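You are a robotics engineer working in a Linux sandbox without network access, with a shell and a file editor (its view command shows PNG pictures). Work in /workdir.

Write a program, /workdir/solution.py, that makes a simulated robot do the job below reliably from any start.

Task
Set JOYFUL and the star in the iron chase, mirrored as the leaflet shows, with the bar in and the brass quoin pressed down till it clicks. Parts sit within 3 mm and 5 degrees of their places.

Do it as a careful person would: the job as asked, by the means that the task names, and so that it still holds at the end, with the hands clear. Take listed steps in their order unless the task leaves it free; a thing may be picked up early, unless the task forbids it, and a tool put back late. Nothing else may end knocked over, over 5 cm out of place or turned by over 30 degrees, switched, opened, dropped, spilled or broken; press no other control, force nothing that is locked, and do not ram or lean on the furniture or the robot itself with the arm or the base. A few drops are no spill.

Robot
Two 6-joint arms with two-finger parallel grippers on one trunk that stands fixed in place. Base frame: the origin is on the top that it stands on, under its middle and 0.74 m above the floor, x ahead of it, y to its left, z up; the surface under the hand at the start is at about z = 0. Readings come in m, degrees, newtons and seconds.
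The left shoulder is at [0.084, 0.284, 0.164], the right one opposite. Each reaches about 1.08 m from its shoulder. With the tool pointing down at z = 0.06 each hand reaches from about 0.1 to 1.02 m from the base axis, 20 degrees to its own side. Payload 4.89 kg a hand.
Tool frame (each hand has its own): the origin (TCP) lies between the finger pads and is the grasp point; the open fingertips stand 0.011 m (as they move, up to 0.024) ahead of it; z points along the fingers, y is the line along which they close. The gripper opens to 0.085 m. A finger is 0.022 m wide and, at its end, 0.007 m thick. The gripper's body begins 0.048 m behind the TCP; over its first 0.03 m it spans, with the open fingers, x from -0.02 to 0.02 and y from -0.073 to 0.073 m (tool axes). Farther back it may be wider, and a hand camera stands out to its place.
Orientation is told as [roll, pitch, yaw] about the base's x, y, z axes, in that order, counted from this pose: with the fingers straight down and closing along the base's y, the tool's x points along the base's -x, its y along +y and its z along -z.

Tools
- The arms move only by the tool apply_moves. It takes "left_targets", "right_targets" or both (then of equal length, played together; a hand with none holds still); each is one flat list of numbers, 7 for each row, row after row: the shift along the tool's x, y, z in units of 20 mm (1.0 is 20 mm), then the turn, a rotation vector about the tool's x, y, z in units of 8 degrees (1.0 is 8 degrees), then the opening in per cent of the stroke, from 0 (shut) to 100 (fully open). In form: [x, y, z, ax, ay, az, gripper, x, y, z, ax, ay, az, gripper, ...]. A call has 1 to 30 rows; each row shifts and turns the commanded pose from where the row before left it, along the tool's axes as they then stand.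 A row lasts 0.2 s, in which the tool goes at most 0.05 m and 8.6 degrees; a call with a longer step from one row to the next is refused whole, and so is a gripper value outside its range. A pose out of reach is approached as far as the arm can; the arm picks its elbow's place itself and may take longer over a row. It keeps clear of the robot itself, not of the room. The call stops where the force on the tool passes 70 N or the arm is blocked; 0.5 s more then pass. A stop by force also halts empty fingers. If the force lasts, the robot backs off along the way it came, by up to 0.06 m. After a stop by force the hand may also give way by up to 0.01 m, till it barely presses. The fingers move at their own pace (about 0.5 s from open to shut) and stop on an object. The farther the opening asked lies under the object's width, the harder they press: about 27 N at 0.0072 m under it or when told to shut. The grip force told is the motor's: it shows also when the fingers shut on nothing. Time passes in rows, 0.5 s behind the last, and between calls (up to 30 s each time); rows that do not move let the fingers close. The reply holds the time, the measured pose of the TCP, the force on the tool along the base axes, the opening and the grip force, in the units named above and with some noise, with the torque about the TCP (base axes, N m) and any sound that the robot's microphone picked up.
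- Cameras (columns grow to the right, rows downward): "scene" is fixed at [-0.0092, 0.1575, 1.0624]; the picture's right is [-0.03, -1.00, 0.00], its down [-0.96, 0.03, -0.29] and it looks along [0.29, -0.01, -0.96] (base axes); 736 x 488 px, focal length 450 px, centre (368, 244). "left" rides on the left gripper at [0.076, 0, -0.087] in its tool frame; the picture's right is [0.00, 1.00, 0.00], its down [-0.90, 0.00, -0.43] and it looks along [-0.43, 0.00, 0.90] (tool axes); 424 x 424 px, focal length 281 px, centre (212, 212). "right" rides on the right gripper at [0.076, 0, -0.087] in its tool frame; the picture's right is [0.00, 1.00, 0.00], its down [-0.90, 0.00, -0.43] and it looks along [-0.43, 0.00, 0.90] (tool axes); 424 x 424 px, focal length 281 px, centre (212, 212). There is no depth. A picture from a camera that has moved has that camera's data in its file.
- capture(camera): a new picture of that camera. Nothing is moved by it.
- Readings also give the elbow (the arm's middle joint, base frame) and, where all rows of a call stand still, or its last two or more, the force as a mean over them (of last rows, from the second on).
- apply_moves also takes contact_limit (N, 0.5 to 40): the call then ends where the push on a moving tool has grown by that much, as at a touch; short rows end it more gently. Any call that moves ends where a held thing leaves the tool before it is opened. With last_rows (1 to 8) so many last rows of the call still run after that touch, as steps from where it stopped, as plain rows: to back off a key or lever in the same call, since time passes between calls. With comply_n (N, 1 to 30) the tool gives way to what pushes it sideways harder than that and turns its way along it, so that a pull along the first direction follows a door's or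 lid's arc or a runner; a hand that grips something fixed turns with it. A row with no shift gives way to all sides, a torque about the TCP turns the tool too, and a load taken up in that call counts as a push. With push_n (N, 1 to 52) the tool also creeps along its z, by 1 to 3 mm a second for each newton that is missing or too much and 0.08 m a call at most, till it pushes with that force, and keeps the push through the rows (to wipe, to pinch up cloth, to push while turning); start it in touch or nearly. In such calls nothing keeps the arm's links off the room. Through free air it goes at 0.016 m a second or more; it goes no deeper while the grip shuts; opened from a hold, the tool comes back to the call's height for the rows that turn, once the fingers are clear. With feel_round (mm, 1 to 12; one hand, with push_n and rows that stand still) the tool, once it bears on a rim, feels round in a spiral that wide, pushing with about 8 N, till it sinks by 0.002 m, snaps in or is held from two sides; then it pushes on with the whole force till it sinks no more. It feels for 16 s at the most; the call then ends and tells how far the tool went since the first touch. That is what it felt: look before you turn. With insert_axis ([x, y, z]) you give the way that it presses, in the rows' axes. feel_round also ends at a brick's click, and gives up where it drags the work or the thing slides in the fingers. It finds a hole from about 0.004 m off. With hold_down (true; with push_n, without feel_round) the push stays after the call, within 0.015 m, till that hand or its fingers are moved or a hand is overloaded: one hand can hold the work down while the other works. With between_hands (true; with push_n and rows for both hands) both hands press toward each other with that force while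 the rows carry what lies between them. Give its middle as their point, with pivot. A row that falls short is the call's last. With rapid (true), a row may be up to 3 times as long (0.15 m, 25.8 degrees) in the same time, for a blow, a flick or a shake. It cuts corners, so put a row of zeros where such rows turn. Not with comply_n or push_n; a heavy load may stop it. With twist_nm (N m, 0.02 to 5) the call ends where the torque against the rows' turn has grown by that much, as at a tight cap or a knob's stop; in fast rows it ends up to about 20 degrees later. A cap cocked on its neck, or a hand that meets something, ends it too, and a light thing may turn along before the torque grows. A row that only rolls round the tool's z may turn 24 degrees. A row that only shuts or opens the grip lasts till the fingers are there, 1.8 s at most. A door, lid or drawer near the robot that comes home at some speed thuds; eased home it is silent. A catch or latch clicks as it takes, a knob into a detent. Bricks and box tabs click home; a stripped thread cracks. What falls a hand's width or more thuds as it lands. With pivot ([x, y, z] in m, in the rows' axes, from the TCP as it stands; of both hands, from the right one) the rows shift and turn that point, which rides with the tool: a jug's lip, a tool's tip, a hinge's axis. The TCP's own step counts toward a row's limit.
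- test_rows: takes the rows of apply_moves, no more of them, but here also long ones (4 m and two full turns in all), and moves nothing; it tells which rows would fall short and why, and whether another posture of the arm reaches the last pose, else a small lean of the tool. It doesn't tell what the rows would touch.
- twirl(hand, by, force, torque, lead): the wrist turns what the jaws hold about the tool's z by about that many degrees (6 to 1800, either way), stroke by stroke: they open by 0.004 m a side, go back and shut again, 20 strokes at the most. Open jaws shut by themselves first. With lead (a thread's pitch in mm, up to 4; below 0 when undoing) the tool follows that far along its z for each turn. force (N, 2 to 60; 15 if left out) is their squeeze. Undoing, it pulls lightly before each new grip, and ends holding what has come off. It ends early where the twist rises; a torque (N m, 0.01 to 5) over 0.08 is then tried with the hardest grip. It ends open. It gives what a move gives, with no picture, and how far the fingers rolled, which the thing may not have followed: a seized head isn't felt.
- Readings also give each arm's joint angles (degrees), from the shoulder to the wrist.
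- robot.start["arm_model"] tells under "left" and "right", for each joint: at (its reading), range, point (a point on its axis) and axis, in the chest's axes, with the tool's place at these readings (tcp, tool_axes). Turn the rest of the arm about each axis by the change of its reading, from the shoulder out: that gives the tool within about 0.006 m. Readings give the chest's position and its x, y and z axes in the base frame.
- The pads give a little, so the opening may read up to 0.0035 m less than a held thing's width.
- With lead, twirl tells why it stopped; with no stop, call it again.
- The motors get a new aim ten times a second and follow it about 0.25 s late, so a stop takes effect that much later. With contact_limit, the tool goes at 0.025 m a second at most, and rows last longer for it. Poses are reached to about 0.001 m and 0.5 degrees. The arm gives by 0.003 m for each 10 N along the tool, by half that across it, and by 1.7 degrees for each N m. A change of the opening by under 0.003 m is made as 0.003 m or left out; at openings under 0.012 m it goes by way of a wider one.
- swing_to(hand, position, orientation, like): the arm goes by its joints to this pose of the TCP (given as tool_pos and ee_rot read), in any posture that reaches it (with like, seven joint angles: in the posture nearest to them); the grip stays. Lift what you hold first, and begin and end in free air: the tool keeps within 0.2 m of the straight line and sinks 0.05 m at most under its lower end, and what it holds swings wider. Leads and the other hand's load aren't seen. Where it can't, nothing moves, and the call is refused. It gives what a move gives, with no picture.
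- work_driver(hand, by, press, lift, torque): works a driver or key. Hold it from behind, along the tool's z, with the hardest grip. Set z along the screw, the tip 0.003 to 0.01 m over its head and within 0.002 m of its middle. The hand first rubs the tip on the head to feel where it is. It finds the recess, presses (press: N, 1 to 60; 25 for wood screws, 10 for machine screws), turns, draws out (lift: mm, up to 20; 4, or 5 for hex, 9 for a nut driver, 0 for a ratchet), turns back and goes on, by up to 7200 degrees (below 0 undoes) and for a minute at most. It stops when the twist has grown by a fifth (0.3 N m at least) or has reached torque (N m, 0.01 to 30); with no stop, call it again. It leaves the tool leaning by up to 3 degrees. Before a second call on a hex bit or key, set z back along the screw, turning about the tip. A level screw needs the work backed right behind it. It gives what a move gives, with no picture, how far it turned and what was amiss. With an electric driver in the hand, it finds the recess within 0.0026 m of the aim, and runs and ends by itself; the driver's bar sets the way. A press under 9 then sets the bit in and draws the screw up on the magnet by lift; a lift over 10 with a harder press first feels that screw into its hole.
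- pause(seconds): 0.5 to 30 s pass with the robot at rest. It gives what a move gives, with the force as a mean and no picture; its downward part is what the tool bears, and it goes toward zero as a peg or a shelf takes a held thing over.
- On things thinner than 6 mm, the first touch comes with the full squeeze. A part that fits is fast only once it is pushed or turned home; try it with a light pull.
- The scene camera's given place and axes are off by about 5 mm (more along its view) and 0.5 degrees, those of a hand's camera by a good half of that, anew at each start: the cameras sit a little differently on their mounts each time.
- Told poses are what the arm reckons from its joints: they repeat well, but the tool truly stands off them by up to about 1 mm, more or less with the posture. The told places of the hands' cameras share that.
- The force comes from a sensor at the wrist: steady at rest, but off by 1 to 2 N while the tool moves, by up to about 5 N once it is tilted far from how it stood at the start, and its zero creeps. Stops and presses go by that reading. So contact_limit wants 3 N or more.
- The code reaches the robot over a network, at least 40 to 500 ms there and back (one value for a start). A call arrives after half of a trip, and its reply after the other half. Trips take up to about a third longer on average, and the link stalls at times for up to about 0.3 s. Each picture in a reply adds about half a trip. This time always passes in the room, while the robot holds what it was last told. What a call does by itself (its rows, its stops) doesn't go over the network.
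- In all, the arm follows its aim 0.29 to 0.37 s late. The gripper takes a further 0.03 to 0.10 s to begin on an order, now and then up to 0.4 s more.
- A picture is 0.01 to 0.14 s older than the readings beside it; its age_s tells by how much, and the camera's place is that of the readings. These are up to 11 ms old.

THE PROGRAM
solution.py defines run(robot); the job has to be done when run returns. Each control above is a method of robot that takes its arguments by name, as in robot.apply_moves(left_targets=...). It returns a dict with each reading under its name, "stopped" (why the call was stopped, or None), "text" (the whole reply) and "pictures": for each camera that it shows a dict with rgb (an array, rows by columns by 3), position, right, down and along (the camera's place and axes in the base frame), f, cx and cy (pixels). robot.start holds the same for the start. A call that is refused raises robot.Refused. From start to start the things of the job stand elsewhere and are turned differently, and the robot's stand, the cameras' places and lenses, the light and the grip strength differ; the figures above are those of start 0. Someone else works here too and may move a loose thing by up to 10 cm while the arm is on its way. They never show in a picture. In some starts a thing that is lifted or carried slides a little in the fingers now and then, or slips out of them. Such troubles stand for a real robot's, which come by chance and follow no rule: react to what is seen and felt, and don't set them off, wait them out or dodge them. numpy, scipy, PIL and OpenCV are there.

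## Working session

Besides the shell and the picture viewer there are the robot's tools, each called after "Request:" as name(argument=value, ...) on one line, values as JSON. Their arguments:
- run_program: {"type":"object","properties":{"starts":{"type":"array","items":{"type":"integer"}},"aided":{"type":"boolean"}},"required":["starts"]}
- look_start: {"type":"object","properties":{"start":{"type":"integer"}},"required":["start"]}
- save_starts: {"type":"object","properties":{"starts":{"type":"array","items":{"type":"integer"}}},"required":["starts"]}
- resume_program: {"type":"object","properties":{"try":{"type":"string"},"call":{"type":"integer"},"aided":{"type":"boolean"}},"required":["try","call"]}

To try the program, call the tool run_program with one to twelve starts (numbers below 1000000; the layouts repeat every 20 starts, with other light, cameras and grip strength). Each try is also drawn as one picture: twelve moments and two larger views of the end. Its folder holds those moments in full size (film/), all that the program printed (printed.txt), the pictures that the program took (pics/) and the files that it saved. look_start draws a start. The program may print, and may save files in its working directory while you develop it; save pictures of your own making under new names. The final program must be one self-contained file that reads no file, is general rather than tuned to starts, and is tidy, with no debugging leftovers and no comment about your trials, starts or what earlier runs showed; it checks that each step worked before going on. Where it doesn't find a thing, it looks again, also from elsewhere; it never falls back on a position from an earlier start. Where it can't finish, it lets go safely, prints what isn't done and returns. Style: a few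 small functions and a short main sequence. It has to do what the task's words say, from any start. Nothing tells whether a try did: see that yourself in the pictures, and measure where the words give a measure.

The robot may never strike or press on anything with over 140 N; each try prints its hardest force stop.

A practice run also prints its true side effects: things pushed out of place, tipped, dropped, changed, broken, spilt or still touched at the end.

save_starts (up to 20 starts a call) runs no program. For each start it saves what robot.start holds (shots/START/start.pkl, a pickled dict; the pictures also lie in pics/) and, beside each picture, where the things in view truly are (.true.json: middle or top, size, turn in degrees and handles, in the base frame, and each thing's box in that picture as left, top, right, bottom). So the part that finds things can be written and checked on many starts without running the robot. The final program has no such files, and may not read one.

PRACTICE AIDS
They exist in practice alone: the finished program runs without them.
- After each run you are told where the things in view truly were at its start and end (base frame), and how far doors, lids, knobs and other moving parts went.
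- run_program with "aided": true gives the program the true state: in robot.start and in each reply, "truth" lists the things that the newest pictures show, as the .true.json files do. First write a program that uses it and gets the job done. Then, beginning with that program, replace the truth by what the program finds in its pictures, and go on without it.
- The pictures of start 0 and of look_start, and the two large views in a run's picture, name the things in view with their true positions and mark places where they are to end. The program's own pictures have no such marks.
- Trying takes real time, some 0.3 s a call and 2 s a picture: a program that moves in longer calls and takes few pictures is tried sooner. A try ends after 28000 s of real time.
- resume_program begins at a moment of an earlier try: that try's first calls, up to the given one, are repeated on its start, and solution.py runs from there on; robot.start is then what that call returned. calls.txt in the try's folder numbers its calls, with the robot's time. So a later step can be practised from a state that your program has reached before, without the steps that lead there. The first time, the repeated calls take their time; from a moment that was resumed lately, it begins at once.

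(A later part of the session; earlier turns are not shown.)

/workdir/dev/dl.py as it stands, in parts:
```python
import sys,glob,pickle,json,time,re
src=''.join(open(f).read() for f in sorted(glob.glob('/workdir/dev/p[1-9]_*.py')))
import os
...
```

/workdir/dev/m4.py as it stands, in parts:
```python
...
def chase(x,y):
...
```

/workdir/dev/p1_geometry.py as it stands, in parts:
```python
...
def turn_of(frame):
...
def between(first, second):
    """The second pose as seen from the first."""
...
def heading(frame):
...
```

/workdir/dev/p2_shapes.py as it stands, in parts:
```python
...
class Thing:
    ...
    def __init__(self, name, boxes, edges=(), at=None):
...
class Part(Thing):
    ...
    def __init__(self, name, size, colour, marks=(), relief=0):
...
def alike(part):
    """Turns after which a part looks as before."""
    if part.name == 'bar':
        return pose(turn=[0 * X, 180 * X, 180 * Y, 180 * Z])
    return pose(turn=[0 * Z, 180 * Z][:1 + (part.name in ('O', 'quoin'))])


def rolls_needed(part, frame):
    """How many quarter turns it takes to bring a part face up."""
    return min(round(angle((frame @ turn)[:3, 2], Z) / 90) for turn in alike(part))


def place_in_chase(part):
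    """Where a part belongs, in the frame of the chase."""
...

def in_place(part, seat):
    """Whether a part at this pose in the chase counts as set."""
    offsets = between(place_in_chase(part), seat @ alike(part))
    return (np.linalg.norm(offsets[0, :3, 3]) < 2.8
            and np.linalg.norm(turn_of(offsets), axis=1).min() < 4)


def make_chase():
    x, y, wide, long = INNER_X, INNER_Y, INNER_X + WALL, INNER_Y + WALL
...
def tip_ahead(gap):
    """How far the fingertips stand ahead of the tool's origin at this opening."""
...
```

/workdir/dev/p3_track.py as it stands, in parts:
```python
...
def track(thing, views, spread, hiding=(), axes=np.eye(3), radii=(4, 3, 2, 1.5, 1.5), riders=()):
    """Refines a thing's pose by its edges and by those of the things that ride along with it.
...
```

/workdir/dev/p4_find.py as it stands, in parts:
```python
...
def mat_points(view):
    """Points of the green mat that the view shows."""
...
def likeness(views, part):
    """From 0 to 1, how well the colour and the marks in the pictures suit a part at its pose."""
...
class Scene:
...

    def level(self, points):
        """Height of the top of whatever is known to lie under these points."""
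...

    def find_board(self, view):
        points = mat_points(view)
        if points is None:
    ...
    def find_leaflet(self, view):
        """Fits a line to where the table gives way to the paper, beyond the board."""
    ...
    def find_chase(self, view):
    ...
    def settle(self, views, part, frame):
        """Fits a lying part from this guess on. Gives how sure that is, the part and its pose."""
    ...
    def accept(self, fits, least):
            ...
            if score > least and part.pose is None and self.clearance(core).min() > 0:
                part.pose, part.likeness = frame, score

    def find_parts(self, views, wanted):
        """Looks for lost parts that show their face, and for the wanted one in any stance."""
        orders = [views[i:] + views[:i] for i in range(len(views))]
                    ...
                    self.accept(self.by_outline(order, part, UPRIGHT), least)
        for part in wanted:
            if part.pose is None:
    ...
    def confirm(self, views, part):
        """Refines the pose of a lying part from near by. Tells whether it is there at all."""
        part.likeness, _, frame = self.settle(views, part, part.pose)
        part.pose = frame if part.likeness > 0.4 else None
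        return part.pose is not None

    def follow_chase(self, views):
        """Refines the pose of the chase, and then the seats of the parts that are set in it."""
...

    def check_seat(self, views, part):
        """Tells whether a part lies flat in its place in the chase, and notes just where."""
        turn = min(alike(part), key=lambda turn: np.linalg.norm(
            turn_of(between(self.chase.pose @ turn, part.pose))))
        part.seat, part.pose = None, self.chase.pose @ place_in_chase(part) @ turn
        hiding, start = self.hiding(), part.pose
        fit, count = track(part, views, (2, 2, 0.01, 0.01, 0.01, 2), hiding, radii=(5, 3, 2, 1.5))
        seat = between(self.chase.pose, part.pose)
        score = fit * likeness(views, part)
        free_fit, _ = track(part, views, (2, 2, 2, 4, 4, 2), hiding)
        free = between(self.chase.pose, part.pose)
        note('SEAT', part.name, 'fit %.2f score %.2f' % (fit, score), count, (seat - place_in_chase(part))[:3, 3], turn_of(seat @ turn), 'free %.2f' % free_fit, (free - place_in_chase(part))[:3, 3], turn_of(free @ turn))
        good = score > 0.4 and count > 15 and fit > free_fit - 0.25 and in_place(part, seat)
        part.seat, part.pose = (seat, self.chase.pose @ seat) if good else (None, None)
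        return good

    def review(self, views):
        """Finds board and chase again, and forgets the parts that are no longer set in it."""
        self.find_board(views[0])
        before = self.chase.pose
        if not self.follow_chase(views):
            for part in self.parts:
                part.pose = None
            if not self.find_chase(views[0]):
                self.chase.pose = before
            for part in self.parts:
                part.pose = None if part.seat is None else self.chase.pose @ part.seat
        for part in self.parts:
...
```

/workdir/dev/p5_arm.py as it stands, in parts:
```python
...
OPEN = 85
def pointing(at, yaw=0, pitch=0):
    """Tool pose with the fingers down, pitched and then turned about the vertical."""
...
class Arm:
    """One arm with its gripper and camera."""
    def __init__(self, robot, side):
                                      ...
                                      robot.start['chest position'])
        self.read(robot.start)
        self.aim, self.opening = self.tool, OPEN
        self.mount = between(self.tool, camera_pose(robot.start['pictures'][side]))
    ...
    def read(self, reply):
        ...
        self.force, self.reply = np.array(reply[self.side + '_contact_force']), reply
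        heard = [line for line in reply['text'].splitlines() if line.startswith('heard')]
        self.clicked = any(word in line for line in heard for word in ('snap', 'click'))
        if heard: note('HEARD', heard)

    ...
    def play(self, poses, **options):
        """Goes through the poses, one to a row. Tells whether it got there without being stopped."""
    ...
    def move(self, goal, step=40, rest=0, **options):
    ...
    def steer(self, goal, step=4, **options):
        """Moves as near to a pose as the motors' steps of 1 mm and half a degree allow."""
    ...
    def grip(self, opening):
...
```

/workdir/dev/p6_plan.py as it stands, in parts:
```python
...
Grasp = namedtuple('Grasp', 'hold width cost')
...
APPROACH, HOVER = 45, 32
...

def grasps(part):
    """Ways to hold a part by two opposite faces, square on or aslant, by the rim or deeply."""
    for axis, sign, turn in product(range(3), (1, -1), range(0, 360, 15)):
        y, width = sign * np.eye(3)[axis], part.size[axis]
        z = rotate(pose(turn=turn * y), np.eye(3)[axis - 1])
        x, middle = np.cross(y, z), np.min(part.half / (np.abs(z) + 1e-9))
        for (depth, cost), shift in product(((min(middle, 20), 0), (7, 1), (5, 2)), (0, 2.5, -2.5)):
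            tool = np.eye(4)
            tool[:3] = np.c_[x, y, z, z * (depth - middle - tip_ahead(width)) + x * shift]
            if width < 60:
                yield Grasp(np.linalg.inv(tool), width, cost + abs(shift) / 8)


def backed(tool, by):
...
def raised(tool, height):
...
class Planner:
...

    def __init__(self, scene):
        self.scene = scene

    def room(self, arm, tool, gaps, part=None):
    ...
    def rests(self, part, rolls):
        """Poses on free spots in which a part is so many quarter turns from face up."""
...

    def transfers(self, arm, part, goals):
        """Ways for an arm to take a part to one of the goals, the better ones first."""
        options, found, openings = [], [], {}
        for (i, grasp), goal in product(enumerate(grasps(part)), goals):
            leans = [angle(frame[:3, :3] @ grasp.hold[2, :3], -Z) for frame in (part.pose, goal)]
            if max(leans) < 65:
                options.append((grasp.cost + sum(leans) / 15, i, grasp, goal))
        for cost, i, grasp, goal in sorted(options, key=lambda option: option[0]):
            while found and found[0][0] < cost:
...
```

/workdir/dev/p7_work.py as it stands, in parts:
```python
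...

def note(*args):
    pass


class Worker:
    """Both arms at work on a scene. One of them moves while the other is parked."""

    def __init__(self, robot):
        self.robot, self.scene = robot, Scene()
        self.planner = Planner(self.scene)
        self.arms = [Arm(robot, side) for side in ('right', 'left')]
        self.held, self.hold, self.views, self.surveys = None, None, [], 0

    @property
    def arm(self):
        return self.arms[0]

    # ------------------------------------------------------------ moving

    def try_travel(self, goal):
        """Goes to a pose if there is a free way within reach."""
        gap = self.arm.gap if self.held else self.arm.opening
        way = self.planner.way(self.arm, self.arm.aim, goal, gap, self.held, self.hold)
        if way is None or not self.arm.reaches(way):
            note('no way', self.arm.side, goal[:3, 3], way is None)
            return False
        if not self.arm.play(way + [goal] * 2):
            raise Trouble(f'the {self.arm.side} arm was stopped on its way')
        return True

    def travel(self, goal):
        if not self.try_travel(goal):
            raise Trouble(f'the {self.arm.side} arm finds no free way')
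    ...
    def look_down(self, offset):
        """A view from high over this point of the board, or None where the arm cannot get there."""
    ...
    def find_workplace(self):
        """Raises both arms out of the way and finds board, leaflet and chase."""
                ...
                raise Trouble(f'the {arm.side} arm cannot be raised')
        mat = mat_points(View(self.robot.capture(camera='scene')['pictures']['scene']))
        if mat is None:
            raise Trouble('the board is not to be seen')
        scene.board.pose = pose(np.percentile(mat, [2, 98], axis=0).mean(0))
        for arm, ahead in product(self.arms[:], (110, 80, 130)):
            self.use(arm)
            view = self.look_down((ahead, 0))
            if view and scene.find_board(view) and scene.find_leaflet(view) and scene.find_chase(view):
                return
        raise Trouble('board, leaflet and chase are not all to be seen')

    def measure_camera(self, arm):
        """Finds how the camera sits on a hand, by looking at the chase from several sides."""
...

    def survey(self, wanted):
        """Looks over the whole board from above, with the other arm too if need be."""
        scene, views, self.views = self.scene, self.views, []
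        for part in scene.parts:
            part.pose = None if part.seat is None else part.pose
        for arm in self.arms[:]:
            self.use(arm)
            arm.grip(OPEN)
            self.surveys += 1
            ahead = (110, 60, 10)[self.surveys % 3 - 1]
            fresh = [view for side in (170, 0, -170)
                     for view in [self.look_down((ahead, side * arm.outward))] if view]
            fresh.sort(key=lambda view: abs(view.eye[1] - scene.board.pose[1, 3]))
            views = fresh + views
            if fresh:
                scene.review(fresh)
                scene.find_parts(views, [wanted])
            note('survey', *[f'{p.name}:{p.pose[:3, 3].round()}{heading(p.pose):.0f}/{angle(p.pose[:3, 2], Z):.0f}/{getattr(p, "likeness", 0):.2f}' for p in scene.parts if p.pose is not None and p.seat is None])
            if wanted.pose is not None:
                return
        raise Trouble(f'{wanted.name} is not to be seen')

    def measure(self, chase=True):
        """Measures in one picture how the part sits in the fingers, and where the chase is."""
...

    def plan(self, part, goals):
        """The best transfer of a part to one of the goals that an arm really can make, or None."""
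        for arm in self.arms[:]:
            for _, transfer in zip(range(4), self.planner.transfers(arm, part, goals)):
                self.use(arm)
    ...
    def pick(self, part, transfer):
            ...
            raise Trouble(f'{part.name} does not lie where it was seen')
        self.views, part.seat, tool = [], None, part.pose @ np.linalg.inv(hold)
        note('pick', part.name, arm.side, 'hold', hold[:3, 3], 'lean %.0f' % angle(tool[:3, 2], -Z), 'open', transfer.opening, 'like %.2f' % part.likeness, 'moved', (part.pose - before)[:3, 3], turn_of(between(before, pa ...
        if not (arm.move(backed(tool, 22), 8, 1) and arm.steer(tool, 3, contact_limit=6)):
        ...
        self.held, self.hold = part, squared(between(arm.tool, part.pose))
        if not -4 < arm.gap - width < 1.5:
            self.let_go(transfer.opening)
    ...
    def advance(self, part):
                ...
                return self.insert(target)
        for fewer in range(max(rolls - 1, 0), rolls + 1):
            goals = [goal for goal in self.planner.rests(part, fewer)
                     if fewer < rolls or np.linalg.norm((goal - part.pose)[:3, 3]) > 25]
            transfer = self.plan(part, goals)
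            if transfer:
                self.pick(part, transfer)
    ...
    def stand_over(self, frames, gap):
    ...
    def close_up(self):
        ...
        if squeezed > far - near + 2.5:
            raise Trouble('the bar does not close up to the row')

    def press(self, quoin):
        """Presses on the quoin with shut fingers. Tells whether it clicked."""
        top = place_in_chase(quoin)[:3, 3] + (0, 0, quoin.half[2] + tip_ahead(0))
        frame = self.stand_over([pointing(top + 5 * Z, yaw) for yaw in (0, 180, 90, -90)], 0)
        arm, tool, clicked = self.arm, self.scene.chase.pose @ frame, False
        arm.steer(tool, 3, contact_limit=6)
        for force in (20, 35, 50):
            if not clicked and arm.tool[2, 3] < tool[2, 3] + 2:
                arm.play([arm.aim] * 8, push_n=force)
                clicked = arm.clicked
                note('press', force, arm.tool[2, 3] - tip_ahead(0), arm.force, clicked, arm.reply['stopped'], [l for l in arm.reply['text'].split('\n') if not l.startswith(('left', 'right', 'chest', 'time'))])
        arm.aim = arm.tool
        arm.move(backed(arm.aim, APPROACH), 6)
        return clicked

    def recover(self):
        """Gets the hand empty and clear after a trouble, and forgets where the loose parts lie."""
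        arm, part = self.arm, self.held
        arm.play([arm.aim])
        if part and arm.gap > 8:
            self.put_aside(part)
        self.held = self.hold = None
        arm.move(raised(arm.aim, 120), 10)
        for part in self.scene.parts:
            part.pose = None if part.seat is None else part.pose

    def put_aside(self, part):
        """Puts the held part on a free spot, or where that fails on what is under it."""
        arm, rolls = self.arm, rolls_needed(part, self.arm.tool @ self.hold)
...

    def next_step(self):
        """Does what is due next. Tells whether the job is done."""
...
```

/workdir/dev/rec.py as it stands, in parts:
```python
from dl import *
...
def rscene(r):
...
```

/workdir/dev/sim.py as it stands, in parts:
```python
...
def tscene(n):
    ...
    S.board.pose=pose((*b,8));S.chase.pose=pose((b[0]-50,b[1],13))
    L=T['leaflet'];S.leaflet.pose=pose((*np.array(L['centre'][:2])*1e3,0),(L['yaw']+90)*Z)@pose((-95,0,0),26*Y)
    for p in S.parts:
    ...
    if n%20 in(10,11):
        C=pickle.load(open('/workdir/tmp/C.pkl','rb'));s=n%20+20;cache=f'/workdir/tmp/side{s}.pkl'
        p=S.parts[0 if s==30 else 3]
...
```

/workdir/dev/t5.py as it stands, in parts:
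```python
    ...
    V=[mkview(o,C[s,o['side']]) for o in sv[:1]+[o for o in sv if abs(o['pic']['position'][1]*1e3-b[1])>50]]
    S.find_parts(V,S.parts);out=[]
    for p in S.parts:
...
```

View /workdir/tmp/a.png

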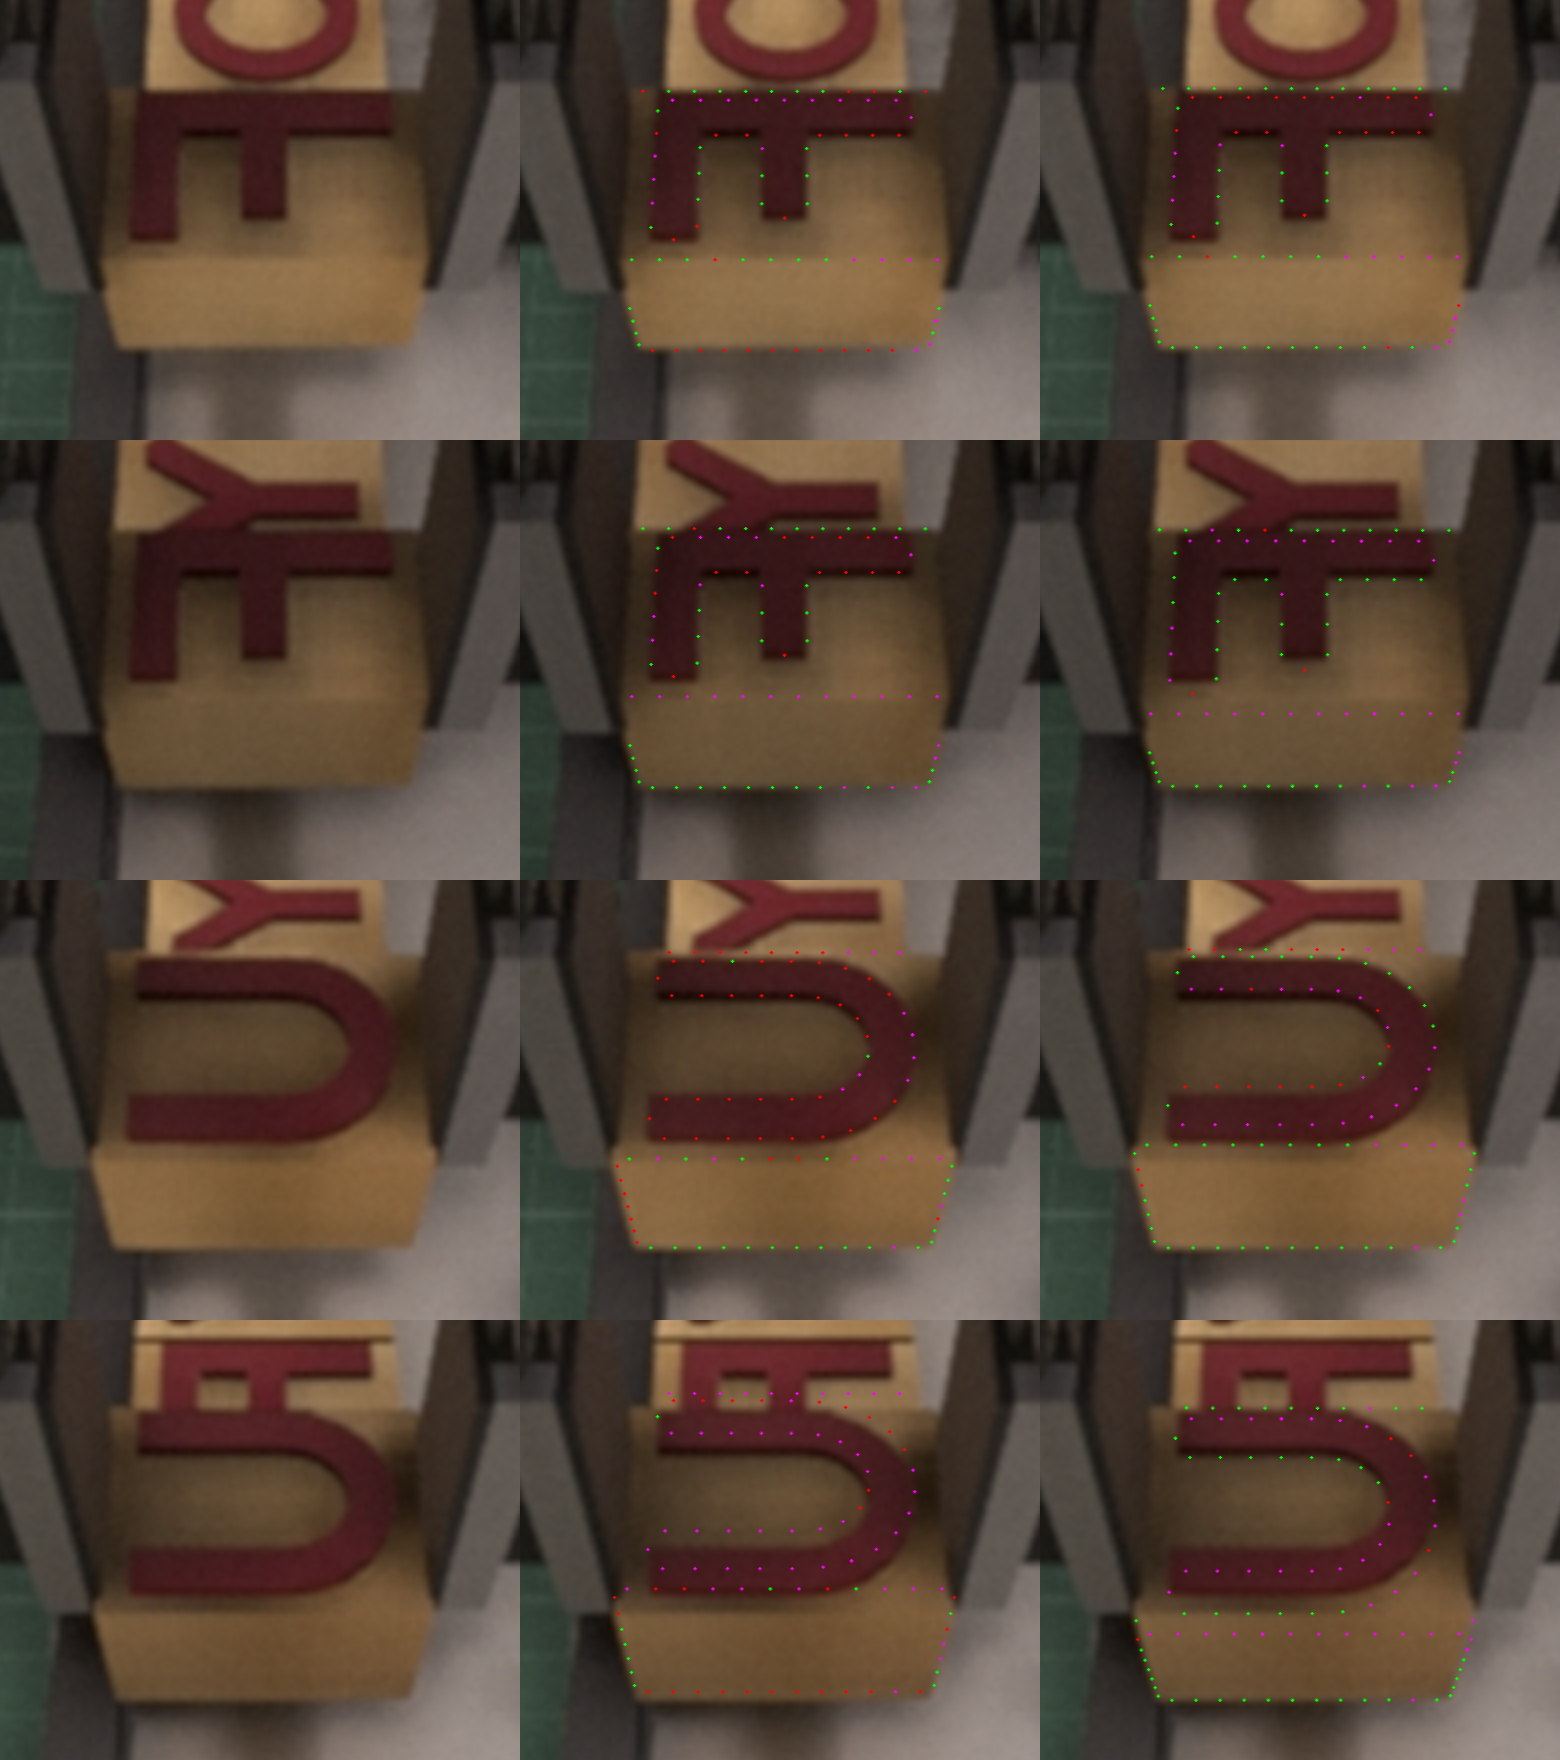

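```bash
cd /workdir && python - <<'EOF'
def sub(p,old,new):
    s=open(p).read();assert s.count(old)==1,(p,old,s.count(old));open(p,'w').write(s.replace(old,new))
P4,P5,P6,P7=('dev/p4_find.py','dev/p5_arm.py','dev/p6_plan.py','dev/p7_work.py')
sub(P4,'''    def find_board(self, view):
''','''    def guess_board(self, view):
        """Takes the middle of what shows of the mat for the middle of the board."""
        points = mat_points(view)
        if points is not None:
            self.board.pose = pose(np.percentile(points, [2, 98], axis=0).mean(0))

    def find_board(self, view):
''')
sub(P7,'''        mat = mat_points(View(self.robot.capture(camera='scene')['pictures']['scene']))
        if mat is None:
            raise Trouble('the board is not to be seen')
        scene.board.pose = pose(np.percentile(mat, [2, 98], axis=0).mean(0))
        for arm, ahead in product(self.arms[:], (110, 80, 130)):
            self.use(arm)
            view = self.look_down((ahead, 0))
            if view and scene.find_board(view) and scene.find_leaflet(view) and scene.find_chase(view):
                return
''','''        scene.guess_board(View(self.robot.capture(camera='scene')['pictures']['scene']))
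        if scene.board.pose is None:
            raise Trouble('the board is not to be seen')
        for arm, ahead in product(self.arms[:], (110, 100, 80, 130)):
            self.use(arm)
            view = self.look_down((ahead, 0))
            if view and not scene.find_board(view):
                scene.guess_board(view)
            elif view and scene.find_leaflet(view) and scene.find_chase(view):
                return
''')
# skewed grasps
sub(P6,'''def grasps(part):
    """Ways to hold a part by two opposite faces, square on or aslant, by the rim or deeply."""
    for axis, sign, turn in product(range(3), (1, -1), range(0, 360, 15)):
        y, width = sign * np.eye(3)[axis], part.size[axis]
        z = rotate(pose(turn=turn * y), np.eye(3)[axis - 1])
        x, middle = np.cross(y, z), np.min(part.half / (np.abs(z) + 1e-9))
        for (depth, cost), shift in product(((min(middle, 20), 0), (7, 1), (5, 2)), (0, 2.5, -2.5)):
            tool = np.eye(4)
            tool[:3] = np.c_[x, y, z, z * (depth - middle - tip_ahead(width)) + x * shift]
            if width < 60:
                yield Grasp(np.linalg.inv(tool), width, cost + abs(shift) / 8)
''','''def breadth(part, hold):
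    """How much room a part that is held in this way takes between the pads."""
    return np.abs(hold[1, :3]) @ part.size


@lru_cache(None)
def grasps(part, loose):
    """Ways to hold a part by two opposite faces, square on or aslant, by the rim or deeply.

    Loose ones take it far off its middle, or with the pads askew to its faces.
    """
    found = []
    for axis, sign, turn in product(np.flatnonzero(part.size < 60), (1, -1), range(0, 360, 15)):
        y = sign * np.eye(3)[axis]
        z = rotate(pose(turn=turn * y), np.eye(3)[axis - 1])
        x, middle = np.cross(y, z), np.min(part.half / (np.abs(z) + 1e-9))
        off = np.abs(x) @ part.size / 5 if loose else 2.5
        depths = ((min(middle, 20), 0), (7, 1), (5, 2))[:2 if loose else 3]
        for (depth, cost), shift, skew in product(depths, (0, 1, -1),
                                                  (0, 10, -10, 20, -20) if loose else (0,)):
            tool = np.eye(4)
            tool[:3] = np.c_[x, y, z, z * (depth - middle - tip_ahead(part.size[axis])) + x * shift * off]
            hold = nudged(np.linalg.inv(tool), (0, 0, 0, skew, 0, 0), np.eye(3))
            found.append(Grasp(hold, breadth(part, hold), cost + abs(shift) * off / 8 + abs(skew) / 4))
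    return found
''')
sub(P6,'''    def __init__(self, scene):
        self.scene = scene
''','''    def __init__(self, scene):
        self.scene, self.setbacks, self.dice = scene, 0, np.random.default_rng(0)
''')
sub(P6,'''    def transfers(self, arm, part, goals):
        """Ways for an arm to take a part to one of the goals, the better ones first."""
        options, found, openings = [], [], {}
        for (i, grasp), goal in product(enumerate(grasps(part)), goals):
            leans = [angle(frame[:3, :3] @ grasp.hold[2, :3], -Z) for frame in (part.pose, goal)]
            if max(leans) < 65:
                options.append((grasp.cost + sum(leans) / 15, i, grasp, goal))
''','''    def transfers(self, arm, part, goals, loose):
        """Ways for an arm to take a part to one of the goals, the better ones first.

        After repeated setbacks the order is stirred up, so that other ways get their turn.
        """
        options, found, openings = [], [], {}
        along = np.array([grasp.hold[2, :3] for grasp in grasps(part, loose)])
        for goal in goals:
            leans = np.array([angle(rotate(frame, along), -Z) for frame in (part.pose, goal)])
            for i in np.flatnonzero(leans.max(0) < 65):
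                grasp, stir = grasps(part, loose)[i], 3 * max(0, self.setbacks - 1) * self.dice.random()
                options.append((grasp.cost + leans[:, i].sum() / 15 + stir, i, grasp, goal))
''')
sub(P7,'''    def plan(self, part, goals):''','''    def plan(self, part, goals, loose=False):''')
sub(P7,'''self.planner.transfers(arm, part, goals)):''','''self.planner.transfers(arm, part, goals, loose)):''')
sub(P7,'''        if not -4 < arm.gap - width < 1.5:''','''        if not breadth(part, self.hold) - 4 < arm.gap < width + 1.5:''')
sub(P7,'''        for fewer in range(max(rolls - 1, 0), rolls + 1):
            goals = [goal for goal in self.planner.rests(part, fewer)
                     if fewer < rolls or np.linalg.norm((goal - part.pose)[:3, 3]) > 25]
            transfer = self.plan(part, goals)
''','''        for left, loose in [(rolls - 1, False), (rolls, False), (rolls, True)][rolls == 0:]:
            goals = [goal for goal in self.planner.rests(part, left)
                     if left < rolls or np.linalg.norm((goal - part.pose)[:3, 3]) > 25]
            transfer = self.plan(part, goals, loose)
''')
sub('dev/p2_shapes.py','< 2.8\n','< 3.5\n')
EOF
export OMP_NUM_THREADS=1; (python dev/sim.py 3 1 > tmp/o1 2>&1 &  python dev/sim.py 11 10 > tmp/o2 2>&1; wait); cat tmp/o1 tmp/o2
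```

```text
3 J:r0/0,w36+14 O:r0/0,w36+14 Y:r0/0,w36+14 F:r0/0,w36+14 U:r0/0,w36+14 L:r0/0,w36+14 star:r0/0,w36+14 bar:r2/20,w19+14>stage bar:r0/18,w14+14 quoin:r0/0,w50+14 t16
1 J:r0/0,w36+14 O:r15/15,w36+14 Y:l17/15,w36+14 F:l0/0,w36+14 U:l12/30,w28+14>stage U:l0/0,w36+14 L:l0/0,w36+14 star:l0/0,w36+10 bar:r0/18,w14+14 quoin:r0/0,w50+14 t20
11 J:r0/0,w36+14 O:r0/0,w36+14 Y:r0/0,w36+14 F:r29/60,w36+14>stage F:r30/60,w36+14>stage F:l0/0,w36+14 U:l0/0,w36+14 L:l0/0,w36+14 star:l0/0,w36+14 bar:l0/18,w14+14 quoin:l0/0,w50+14 t14
10 J:r0/0,w36+14>stage J:r45/45,w36+14>stage J:r0/0,w36+14 O:r15/15,w36+14 Y:r0/0,w36+14 F:r0/0,w36+14 U:r0/0,w36+14 L:r0/0,w36+14 star:r0/0,w36+14 bar:r0/18,w14+14 quoin:r0/0,w50+14 t7
```

```bash
cd /workdir && cat > dev/ed.py <<'EOF'
P1,P2,P3,P4,P5,P6,P7,P8=('/workdir/dev/'+f for f in('p1_geometry.py','p2_shapes.py','p3_track.py','p4_find.py','p5_arm.py','p6_plan.py','p7_work.py','p8_main.py'))
def sub(p,old,new):
    s=open(p).read();assert s.count(old)==1,(p,old,s.count(old));open(p,'w').write(s.replace(old,new))
def cut(p,start,end,new):
    s=open(p).read();assert s.count(start)==1,(p,start,s.count(start));i=s.index(start);j=s.index(end,i) if end else len(s);open(p,'w').write(s[:i]+new+s[j:])
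EOF
cd dev && python - <<'EOF'
from ed import *
cut(P2,'def in_place(','def make_chase','''def in_place(part, seat):
    """Whether a part at this pose in the chase counts as set. The bar is closed up later."""
    offsets = between(place_in_chase(part), seat @ alike(part))
    return ((np.abs(offsets[0, :3, 3]) < (8 if part.name == 'bar' else 3.5, 3.5, 2.5)).all()
            and np.linalg.norm(turn_of(offsets), axis=1).min() < 4.5)


''')
sub(P4,'''                part.pose, part.likeness = frame, score
''','''                part.pose, seat = frame, between(self.chase.pose, frame)
                part.seat = seat if in_place(part, seat) else None
                note('found', part.name, '%.2f' % score, frame[:3, 3].round(), '%.0f/%.0f' % (heading(frame), angle(frame[:3, 2], Z)), part.seat is not None)
''')
sub(P4,'''        part.likeness, _, frame = self.settle(views, part, part.pose)
        part.pose = frame if part.likeness > 0.4 else None
''','''        score, _, frame = self.settle(views, part, part.pose)
        note('confirm', part.name, '%.2f' % score)
        part.pose = frame if score > 0.4 else None
''')
cut(P4,'    def check_seat(',None,'''    def check_seat(self, views, part):
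        """Tells whether a part lies flat in its place in the chase, and notes just where."""
        if part.seat is None:
            turns = between(self.chase.pose @ alike(part), part.pose)
            turn = alike(part)[np.linalg.norm(turn_of(turns), axis=1).argmin()]
            part.pose = self.chase.pose @ place_in_chase(part) @ turn
        hiding = self.hiding()
        fit, count = track(part, views, (2, 2, 0.01, 0.01, 0.01, 2), hiding, radii=(4, 3, 2, 1.5))
        seat, score = between(self.chase.pose, part.pose), fit * likeness(views, part)
        free_fit, _ = track(part, views, (2, 2, 2, 4, 4, 2), hiding)
        note('SEAT', part.name, 'fit %.2f score %.2f' % (fit, score), count, (seat - place_in_chase(part))[:3, 3], 'free %.2f' % free_fit, (between(self.chase.pose, part.pose) - place_in_chase(part))[:3, 3], '%.1f' % angle(part.pose[:3, 2], Z))
        good = score > 0.4 and count > 15 and fit > free_fit - 0.25 and in_place(part, seat)
        part.seat, part.pose = (seat, self.chase.pose @ seat) if good else (None, None)
        return good

    def review(self, views):
        """Finds board and chase again, and forgets the parts that are no longer set in it."""
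        self.find_board(views[0])
        before = self.chase.pose
        if not self.follow_chase(views) and not self.find_chase(views[0]):
            self.chase.pose = before
        for part in self.parts:
            part.pose = None if part.seat is None else self.chase.pose @ part.seat
        for part in self.parts:
            if part.seat is not None:
                self.check_seat(views, part)
''')
sub(P5,"""        heard = [line for line in reply['text'].splitlines() if line.startswith('heard')]
        self.clicked = any(word in line for line in heard for word in ('snap', 'click'))
""","""        heard = [line for line in reply['text'].splitlines() if line.startswith('heard')]
        self.clicked |= any(word in line for line in heard for word in ('snap', 'click'))
""")
sub(P5,"""        self.read(robot.start)
""","""        self.clicked = False
        self.read(robot.start)
""")
sub(P7,"""        self.held, self.hold, self.views, self.surveys = None, None, [], 0
""","""        self.held, self.hold, self.views, self.surveys = None, None, [], 0
        self.closed_up = self.locked = self.checked = False
""")
cut(P7,"        scene, views, self.views = self.scene","    def measure(self","""        scene, views, self.views = self.scene, self.views, []
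        scene.forget_loose()
        for arm in self.arms[:]:
            self.use(arm)
            arm.grip(OPEN)
            self.surveys += 1
            ahead = (110, 60, 10)[self.surveys % 3 - 1]
            fresh = [view for side in (170, 0, -170)
                     for view in [self.look_down((ahead, side * arm.outward))] if view]
            fresh.sort(key=lambda view: abs(view.eye[1] - scene.board.pose[1, 3]))
            views = fresh + views
            if fresh:
                scene.review(fresh)
                scene.find_parts(views)
            if fresh and all(part.pose is not None for part in scene.loose()[:1]):
                return
        raise Trouble('not all that is needed next is to be seen')

""")
sub(P7,"def survey(self, wanted):","def survey(self):")
sub(P4,'''    def find_parts(self, views, wanted):
        """Looks for lost parts that show their face, and for the wanted one in any stance."""''','''    def find_parts(self, views):
        """Looks for lost parts that show their face, and for the one due next in any stance."""''')
sub(P4,"for part in wanted:","for part in self.loose()[:1]:")
sub(P4,'''    def level(self, points):''','''    def loose(self):
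        """The parts that are still to be set, in their order."""
        return [part for part in self.parts if part.seat is None]

    def forget_loose(self):
        for part in self.loose():
            part.pose = None

    def level(self, points):''')
sub(P7,"""note('pick', part.name, arm.side, 'hold', hold[:3, 3], 'lean %.0f' % angle(tool[:3, 2], -Z), 'open', transfer.opening, 'like %.2f' % part.likeness,""","""note('pick', part.name, arm.side, 'hold', hold[:3, 3], 'lean %.0f' % angle(tool[:3, 2], -Z), 'open %.0f' % transfer.opening,""")
sub(P7,"""        self.views, part.seat, tool = [], None, part.pose @ np.linalg.inv(hold)
""","""        self.views, tool = [], part.pose @ np.linalg.inv(hold)
        self.closed_up &= part.name == 'quoin'
""")
sub(P7,"""        if part.name == 'bar':
            self.close_up()
        views = [self.arm.look()]
        if not (self.scene.follow_chase(views) and self.scene.check_seat(views, part)):
            raise Trouble(f'{part.name} does not sit in its place')
""","""        if part.name == 'bar':
            self.close_up()
        self.inspect(part)

    def inspect(self, part):
        views = [self.arm.look()]
        if not (self.scene.follow_chase(views) and self.scene.check_seat(views, part)):
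            raise Trouble(f'{part.name} does not sit in its place')
""")
sub(P7,"""            raise Trouble('the bar does not close up to the row')
""","""            raise Trouble('the bar does not close up to the row')
        self.closed_up = True
        scene.forget_loose()
""")
cut(P7,"    def press(self","    def put_aside",'''    def press(self, quoin):
        """Presses on the quoin with shut fingers until it clicks."""
        top = place_in_chase(quoin)[:3, 3] + (0, 0, quoin.half[2] + tip_ahead(0))
        frame = self.stand_over([pointing(top + 5 * Z, yaw) for yaw in (0, 180, 90, -90)], 0)
        arm, tool = self.arm, self.scene.chase.pose @ frame
        arm.steer(tool, 3, contact_limit=6)
        for force in (20, 35, 50):
            if not arm.clicked and arm.tool[2, 3] < tool[2, 3] + 2:
                arm.play([arm.aim] * 8, push_n=force)
                note('press', force, arm.tool[2, 3] - tip_ahead(0), arm.force, arm.clicked, arm.reply['stopped'])
        arm.aim = arm.tool
        arm.move(backed(arm.aim, APPROACH), 6)
        self.locked = any(arm.clicked for arm in self.arms)
        if not self.locked:
            quoin.seat = None
            raise Trouble('the quoin does not click')

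    def recover(self):
        """Gets the hand empty and clear after a trouble, and forgets where the loose parts lie."""
        arm = self.arm
        arm.play([arm.aim])
        if self.held and arm.gap > 8:
            self.put_aside(self.held)
        self.held = self.hold = None
        arm.move(raised(arm.aim, 120), 10)
        self.scene.forget_loose()

''')
cut(P7,"    def next_step(",None,'''    def withdraw(self):
        """Leaves both hands open and clear of the work."""
        self.recover()
        self.arm.grip(OPEN)
        self.try_travel(self.arm.parking)

    def next_step(self):
        """Does what is due next."""
        scene, loose = self.scene, self.scene.loose()
        unmeasured = [arm for arm in self.arms if not arm.measured]
        if scene.chase.pose is None:
            self.find_workplace()
        elif unmeasured:
            self.measure_camera(unmeasured[-1])
        elif self.locked:
            self.checked = True
            self.survey()
        elif not loose:
            self.press(scene.parts[-1])
        elif loose[0].name == 'quoin' and not self.closed_up:
            self.close_up()
        elif loose[0].pose is None:
            self.survey()
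        else:
            self.advance(loose[0])
        self.planner.setbacks *= len(scene.loose()) >= len(loose)
''')
open(P8,'w').write('''

# ---------------------------------------------------------------- the main sequence

MOST_STEPS, MOST_SETBACKS = 120, 8


def attempt(step):
    """Tells whether a step went through."""
    try:
        step()
    except Trouble as trouble:
        print(f'Setback: {trouble}.')
        note('TROUBLE', trouble)
        return False
    return True


def run(robot):
    worker = Worker(robot)
    for _ in range(MOST_STEPS):
        if worker.checked or worker.planner.setbacks > MOST_SETBACKS:
            break
        if not attempt(worker.next_step):
            worker.planner.setbacks += 1
            attempt(worker.recover)
    attempt(worker.withdraw)
    undone = [f'{part.name} is not set' for part in worker.scene.loose()]
    undone += [] if worker.locked else ['the quoin is not pressed home']
    print('Not done: ' + ', '.join(undone) if undone else 'Done: all is set and the quoin is home.')
''')
open('x_run.py','w').write('''

def note(*args):
    import time
    with open('log.txt', 'a') as f, np.printoptions(precision=2, suppress=True, linewidth=250):
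        print('%4.0f' % (time.time() - T0), *args, file=f)


_run, MOST_SETBACKS = run, 4


def run(robot):
    import time, pickle, traceback
    global T0
    T0 = time.time()
    record, look, init, W = [], Arm.look, Worker.__init__, []

    def spy(arm):
        view, worker = look(arm), W[0]
        s = worker.scene
        record.append(dict(rgb=view.rgb.astype('u1'), told=view.told, f=view.focal, corr=arm.correction, tool=arm.tool, gap=arm.gap, side=arm.side,
                           held=worker.held and worker.held.name, hold=worker.hold, tag=traceback.extract_stack()[-2].name,
                           poses={t.name: t.pose for t in [s.board, s.leaflet, s.chase, *s.parts]}, seats={p.name: p.seat for p in s.parts}))
        note('LOOK', len(record) - 1, record[-1]['tag'])
        return view
    Arm.look = spy
    Worker.__init__ = lambda self, robot: (init(self, robot), W.append(self))[0]
    try:
        _run(robot)
    finally:
        pickle.dump(record, open('record.pkl', 'wb'))
''')
sub('t5.py','S.find_parts(V,S.parts)','S.find_parts(V)')
EOF
cd .. && cat > dev/t8.py <<'EOF'
from rec import *
_lib.note=print
R=load('014_start3')
for i in (44,50):
    s=rscene(R[i]);V=[rview(R[k]) for k in (i+1,i,i+2)];s.review(V);s.find_parts(V)
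EOF
export OMP_NUM_THREADS=1; python dev/t8.py; bash dev/build.sh dev/x_run.py
```

```text
1560 solution.py
Traceback (most recent call last):
  File "/workdir/dev/t8.py", line 2, in <module>
    _lib.note=print
    ^^^^
NameError: name '_lib' is not defined
```

```bash
cd /workdir && echo "import _lib as L" >> dev/dl.py && sed -i 's/_lib.note=print/L.note=print/' dev/t8.py && export OMP_NUM_THREADS=1; python dev/t8.py; python dev/t5.py 20 22 30 34| cut -c1-250
```

```text
chase fit 0.76 1595 [216.26 -75.28  13.02] -0.04 moved [0.47 0.48 0.  ]
SEAT J fit 0.90 score 0.90 146 [0.22 0.27 0.  ] free 0.77 [0.36 0.22 0.55] 0.7
SEAT O fit 0.89 score 0.89 184 [0.05 0.6  0.  ] free 0.76 [0.45 0.54 0.61] 1.8
SEAT Y fit 0.77 score 0.77 141 [-0.09  0.75  0.  ] free 0.67 [0.08 0.77 0.59] 0.4
SEAT F fit 0.82 score 0.82 147 [0.03 0.94 0.  ] free 0.79 [0.09 1.41 0.66] 2.5
SEAT U fit 0.89 score 0.89 165 [0.24 0.7  0.  ] free 0.76 [0.27 0.56 0.44] 0.8
SEAT L fit 0.83 score 0.83 112 [0.06 0.88 0.  ] free 0.72 [0.25 1.49 0.85] 3.2
SEAT star fit 0.87 score 0.87 176 [0.13 1.03 0.  ] free 0.85 [0.29 1.01 0.81] 1.2
found bar 0.84 [396. -58.  16.] 6/19 False
found quoin 0.77 [303. -75.  19.] -0/0 False
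chase fit 0.80 1931 [216.18 -75.27  13.03] -0.06 moved [-0.05 -0.09  0.  ]
SEAT J fit 0.80 score 0.80 179 [0.21 0.29 0.  ] free 0.74 [0.19 0.19 0.65] 1.7
SEAT O fit 0.85 score 0.85 226 [0.07 0.62 0.  ] free 0.72 [0.12 0.74 0.49] 0.5
SEAT Y fit 0.73 score 0.73 178 [-0.01  0.75  0.  ] free 0.65 [-0.04  0.84  0.62] 1.0
SEAT F fit 0.84 score 0.84 164 [-0.02  0.89  0.  ] free 0.71 [-0.16  1.25  0.47] 1.5
SEAT U fit 0.87 score 0.87 192 [0.21 0.79 0.  ] free 0.75 [0.27 0.76 0.46] 0.4
SEAT L fit 0.75 score 0.75 142 [0.08 0.9  0.  ] free 0.67 [0.08 1.28 0.56] 2.1
SEAT star fit 0.83 score 0.83 224 [0.08 1.07 0.  ] free 0.83 [0.   1.1  0.67] 1.5
found bar 0.80 [396. -59.  16.] 7/19 False
found quoin 0.75 [302. -75.  19.] 0/0 False
20 [1 1 1] board [0.3 0.6] 0.5 chase [ 0.56 -1.11  0.  ] 0.5 leaf [-97.26  13.64] -0.5 218 t 1.6Traceback (most recent call last):
  File "/workdir/dev/t5.py", line 21, in <module>
    out.append('%s:%.2f/%.1f/%.0f/%.0f'%(p.name,p.likeness,e,dy,angle(p.pose[:3,2],Z)-t['tilt']))
                                                ^^^^^^^^^^
AttributeError: 'Part' object has no attribute 'likeness'
```

```bash
cd /workdir && python - <<'EOF'
s=open('dev/t5.py').read()
s=s.replace("(p.name,p.likeness,e","(p.name,SC[p.name],e").replace("C=pickle.load","SC={}\nL.note=lambda *a:SC.__setitem__(a[1],float(a[2])) if a[0]=='found' else None\nC=pickle.load",1).replace("L=T['leaflet']","Lf=T['leaflet']").replace("L['centre']","Lf['centre']").replace("L['yaw']","Lf['yaw']")
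open('dev/t5.py','w').write(s)
EOF
export OMP_NUM_THREADS=1; python dev/t5.py 20 22 30 34| cut -c1-250
```

```text
20 [1 1 1] board [0.3 0.6] 0.5 chase [ 0.56 -1.11  0.  ] 0.5 leaf [-97.26  13.64] -0.5 218 t 1.8
    J:0.89/2.1/-0/0 O:0.79/1.8/0/-1 Y:0.71/2.3/-3/0 F:0.83/2.6/-1/0 U:0.89/2.0/0/0 L:0.92/1.9/-0/0 star:0.92/2.0/-0/0 bar:0.89/1.7/0/0 quoin:0.70/2.6/-0/0 t 4.2
22 [1 1 1] board [-1.14 -3.33] 0.1 chase [-1.17 -2.91  0.  ] 0.1 leaf [-96.54  25.48] -0.5 235 t 1.9
    J:0.78/3.0/-0/2 O:0.65/3.8/0/3 Y:0.78/2.3/-0/0 F:0.69/5.0/-0/0 U:0.74/3.5/2/-1 L:0.75/4.9/-0/0 star:0.89/3.3/-1/3 bar:0.67/2.5/-0/0 quoin:0.70/3.9/-1/0 t 7.7
30 [1 1 1] board [2.49 4.36] 0.1 chase [2.16 4.27 0.  ] 0.3 leaf [-90.52  49.26] 0.0 250 t 1.7
    J:0.59/1.7/-84/-0 O:0.87/2.6/0/0 Y:0.77/2.0/0/0 F:0.84/2.4/0/0 U:0.65/2.2/-0/0 L:0.85/2.5/1/0 star:0.71/2.1/0/0 bar:0.91/1.7/0/0 quoin:0.56/1.9/1/0 t 14.2
34 [1 1 1] board [-0.25 -0.07] 0.1 chase [-0.05 -0.85  0.  ] 0.2 leaf [-94.92   5.27] -0.5 213 t 1.5
    J:0.76/2.3/0/0 O:0.75/4.2/-0/0 Y:0.69/3.3/-3/-1 F:0.80/3.0/-0/0 U:0.65/2.0/-1/1 L:0.89/2.8/1/0 star:0.79/2.4/-0/0 bar:0.60/1.5/-1/0 quoin:0.65/2.8/-1/0 t 11.2
```

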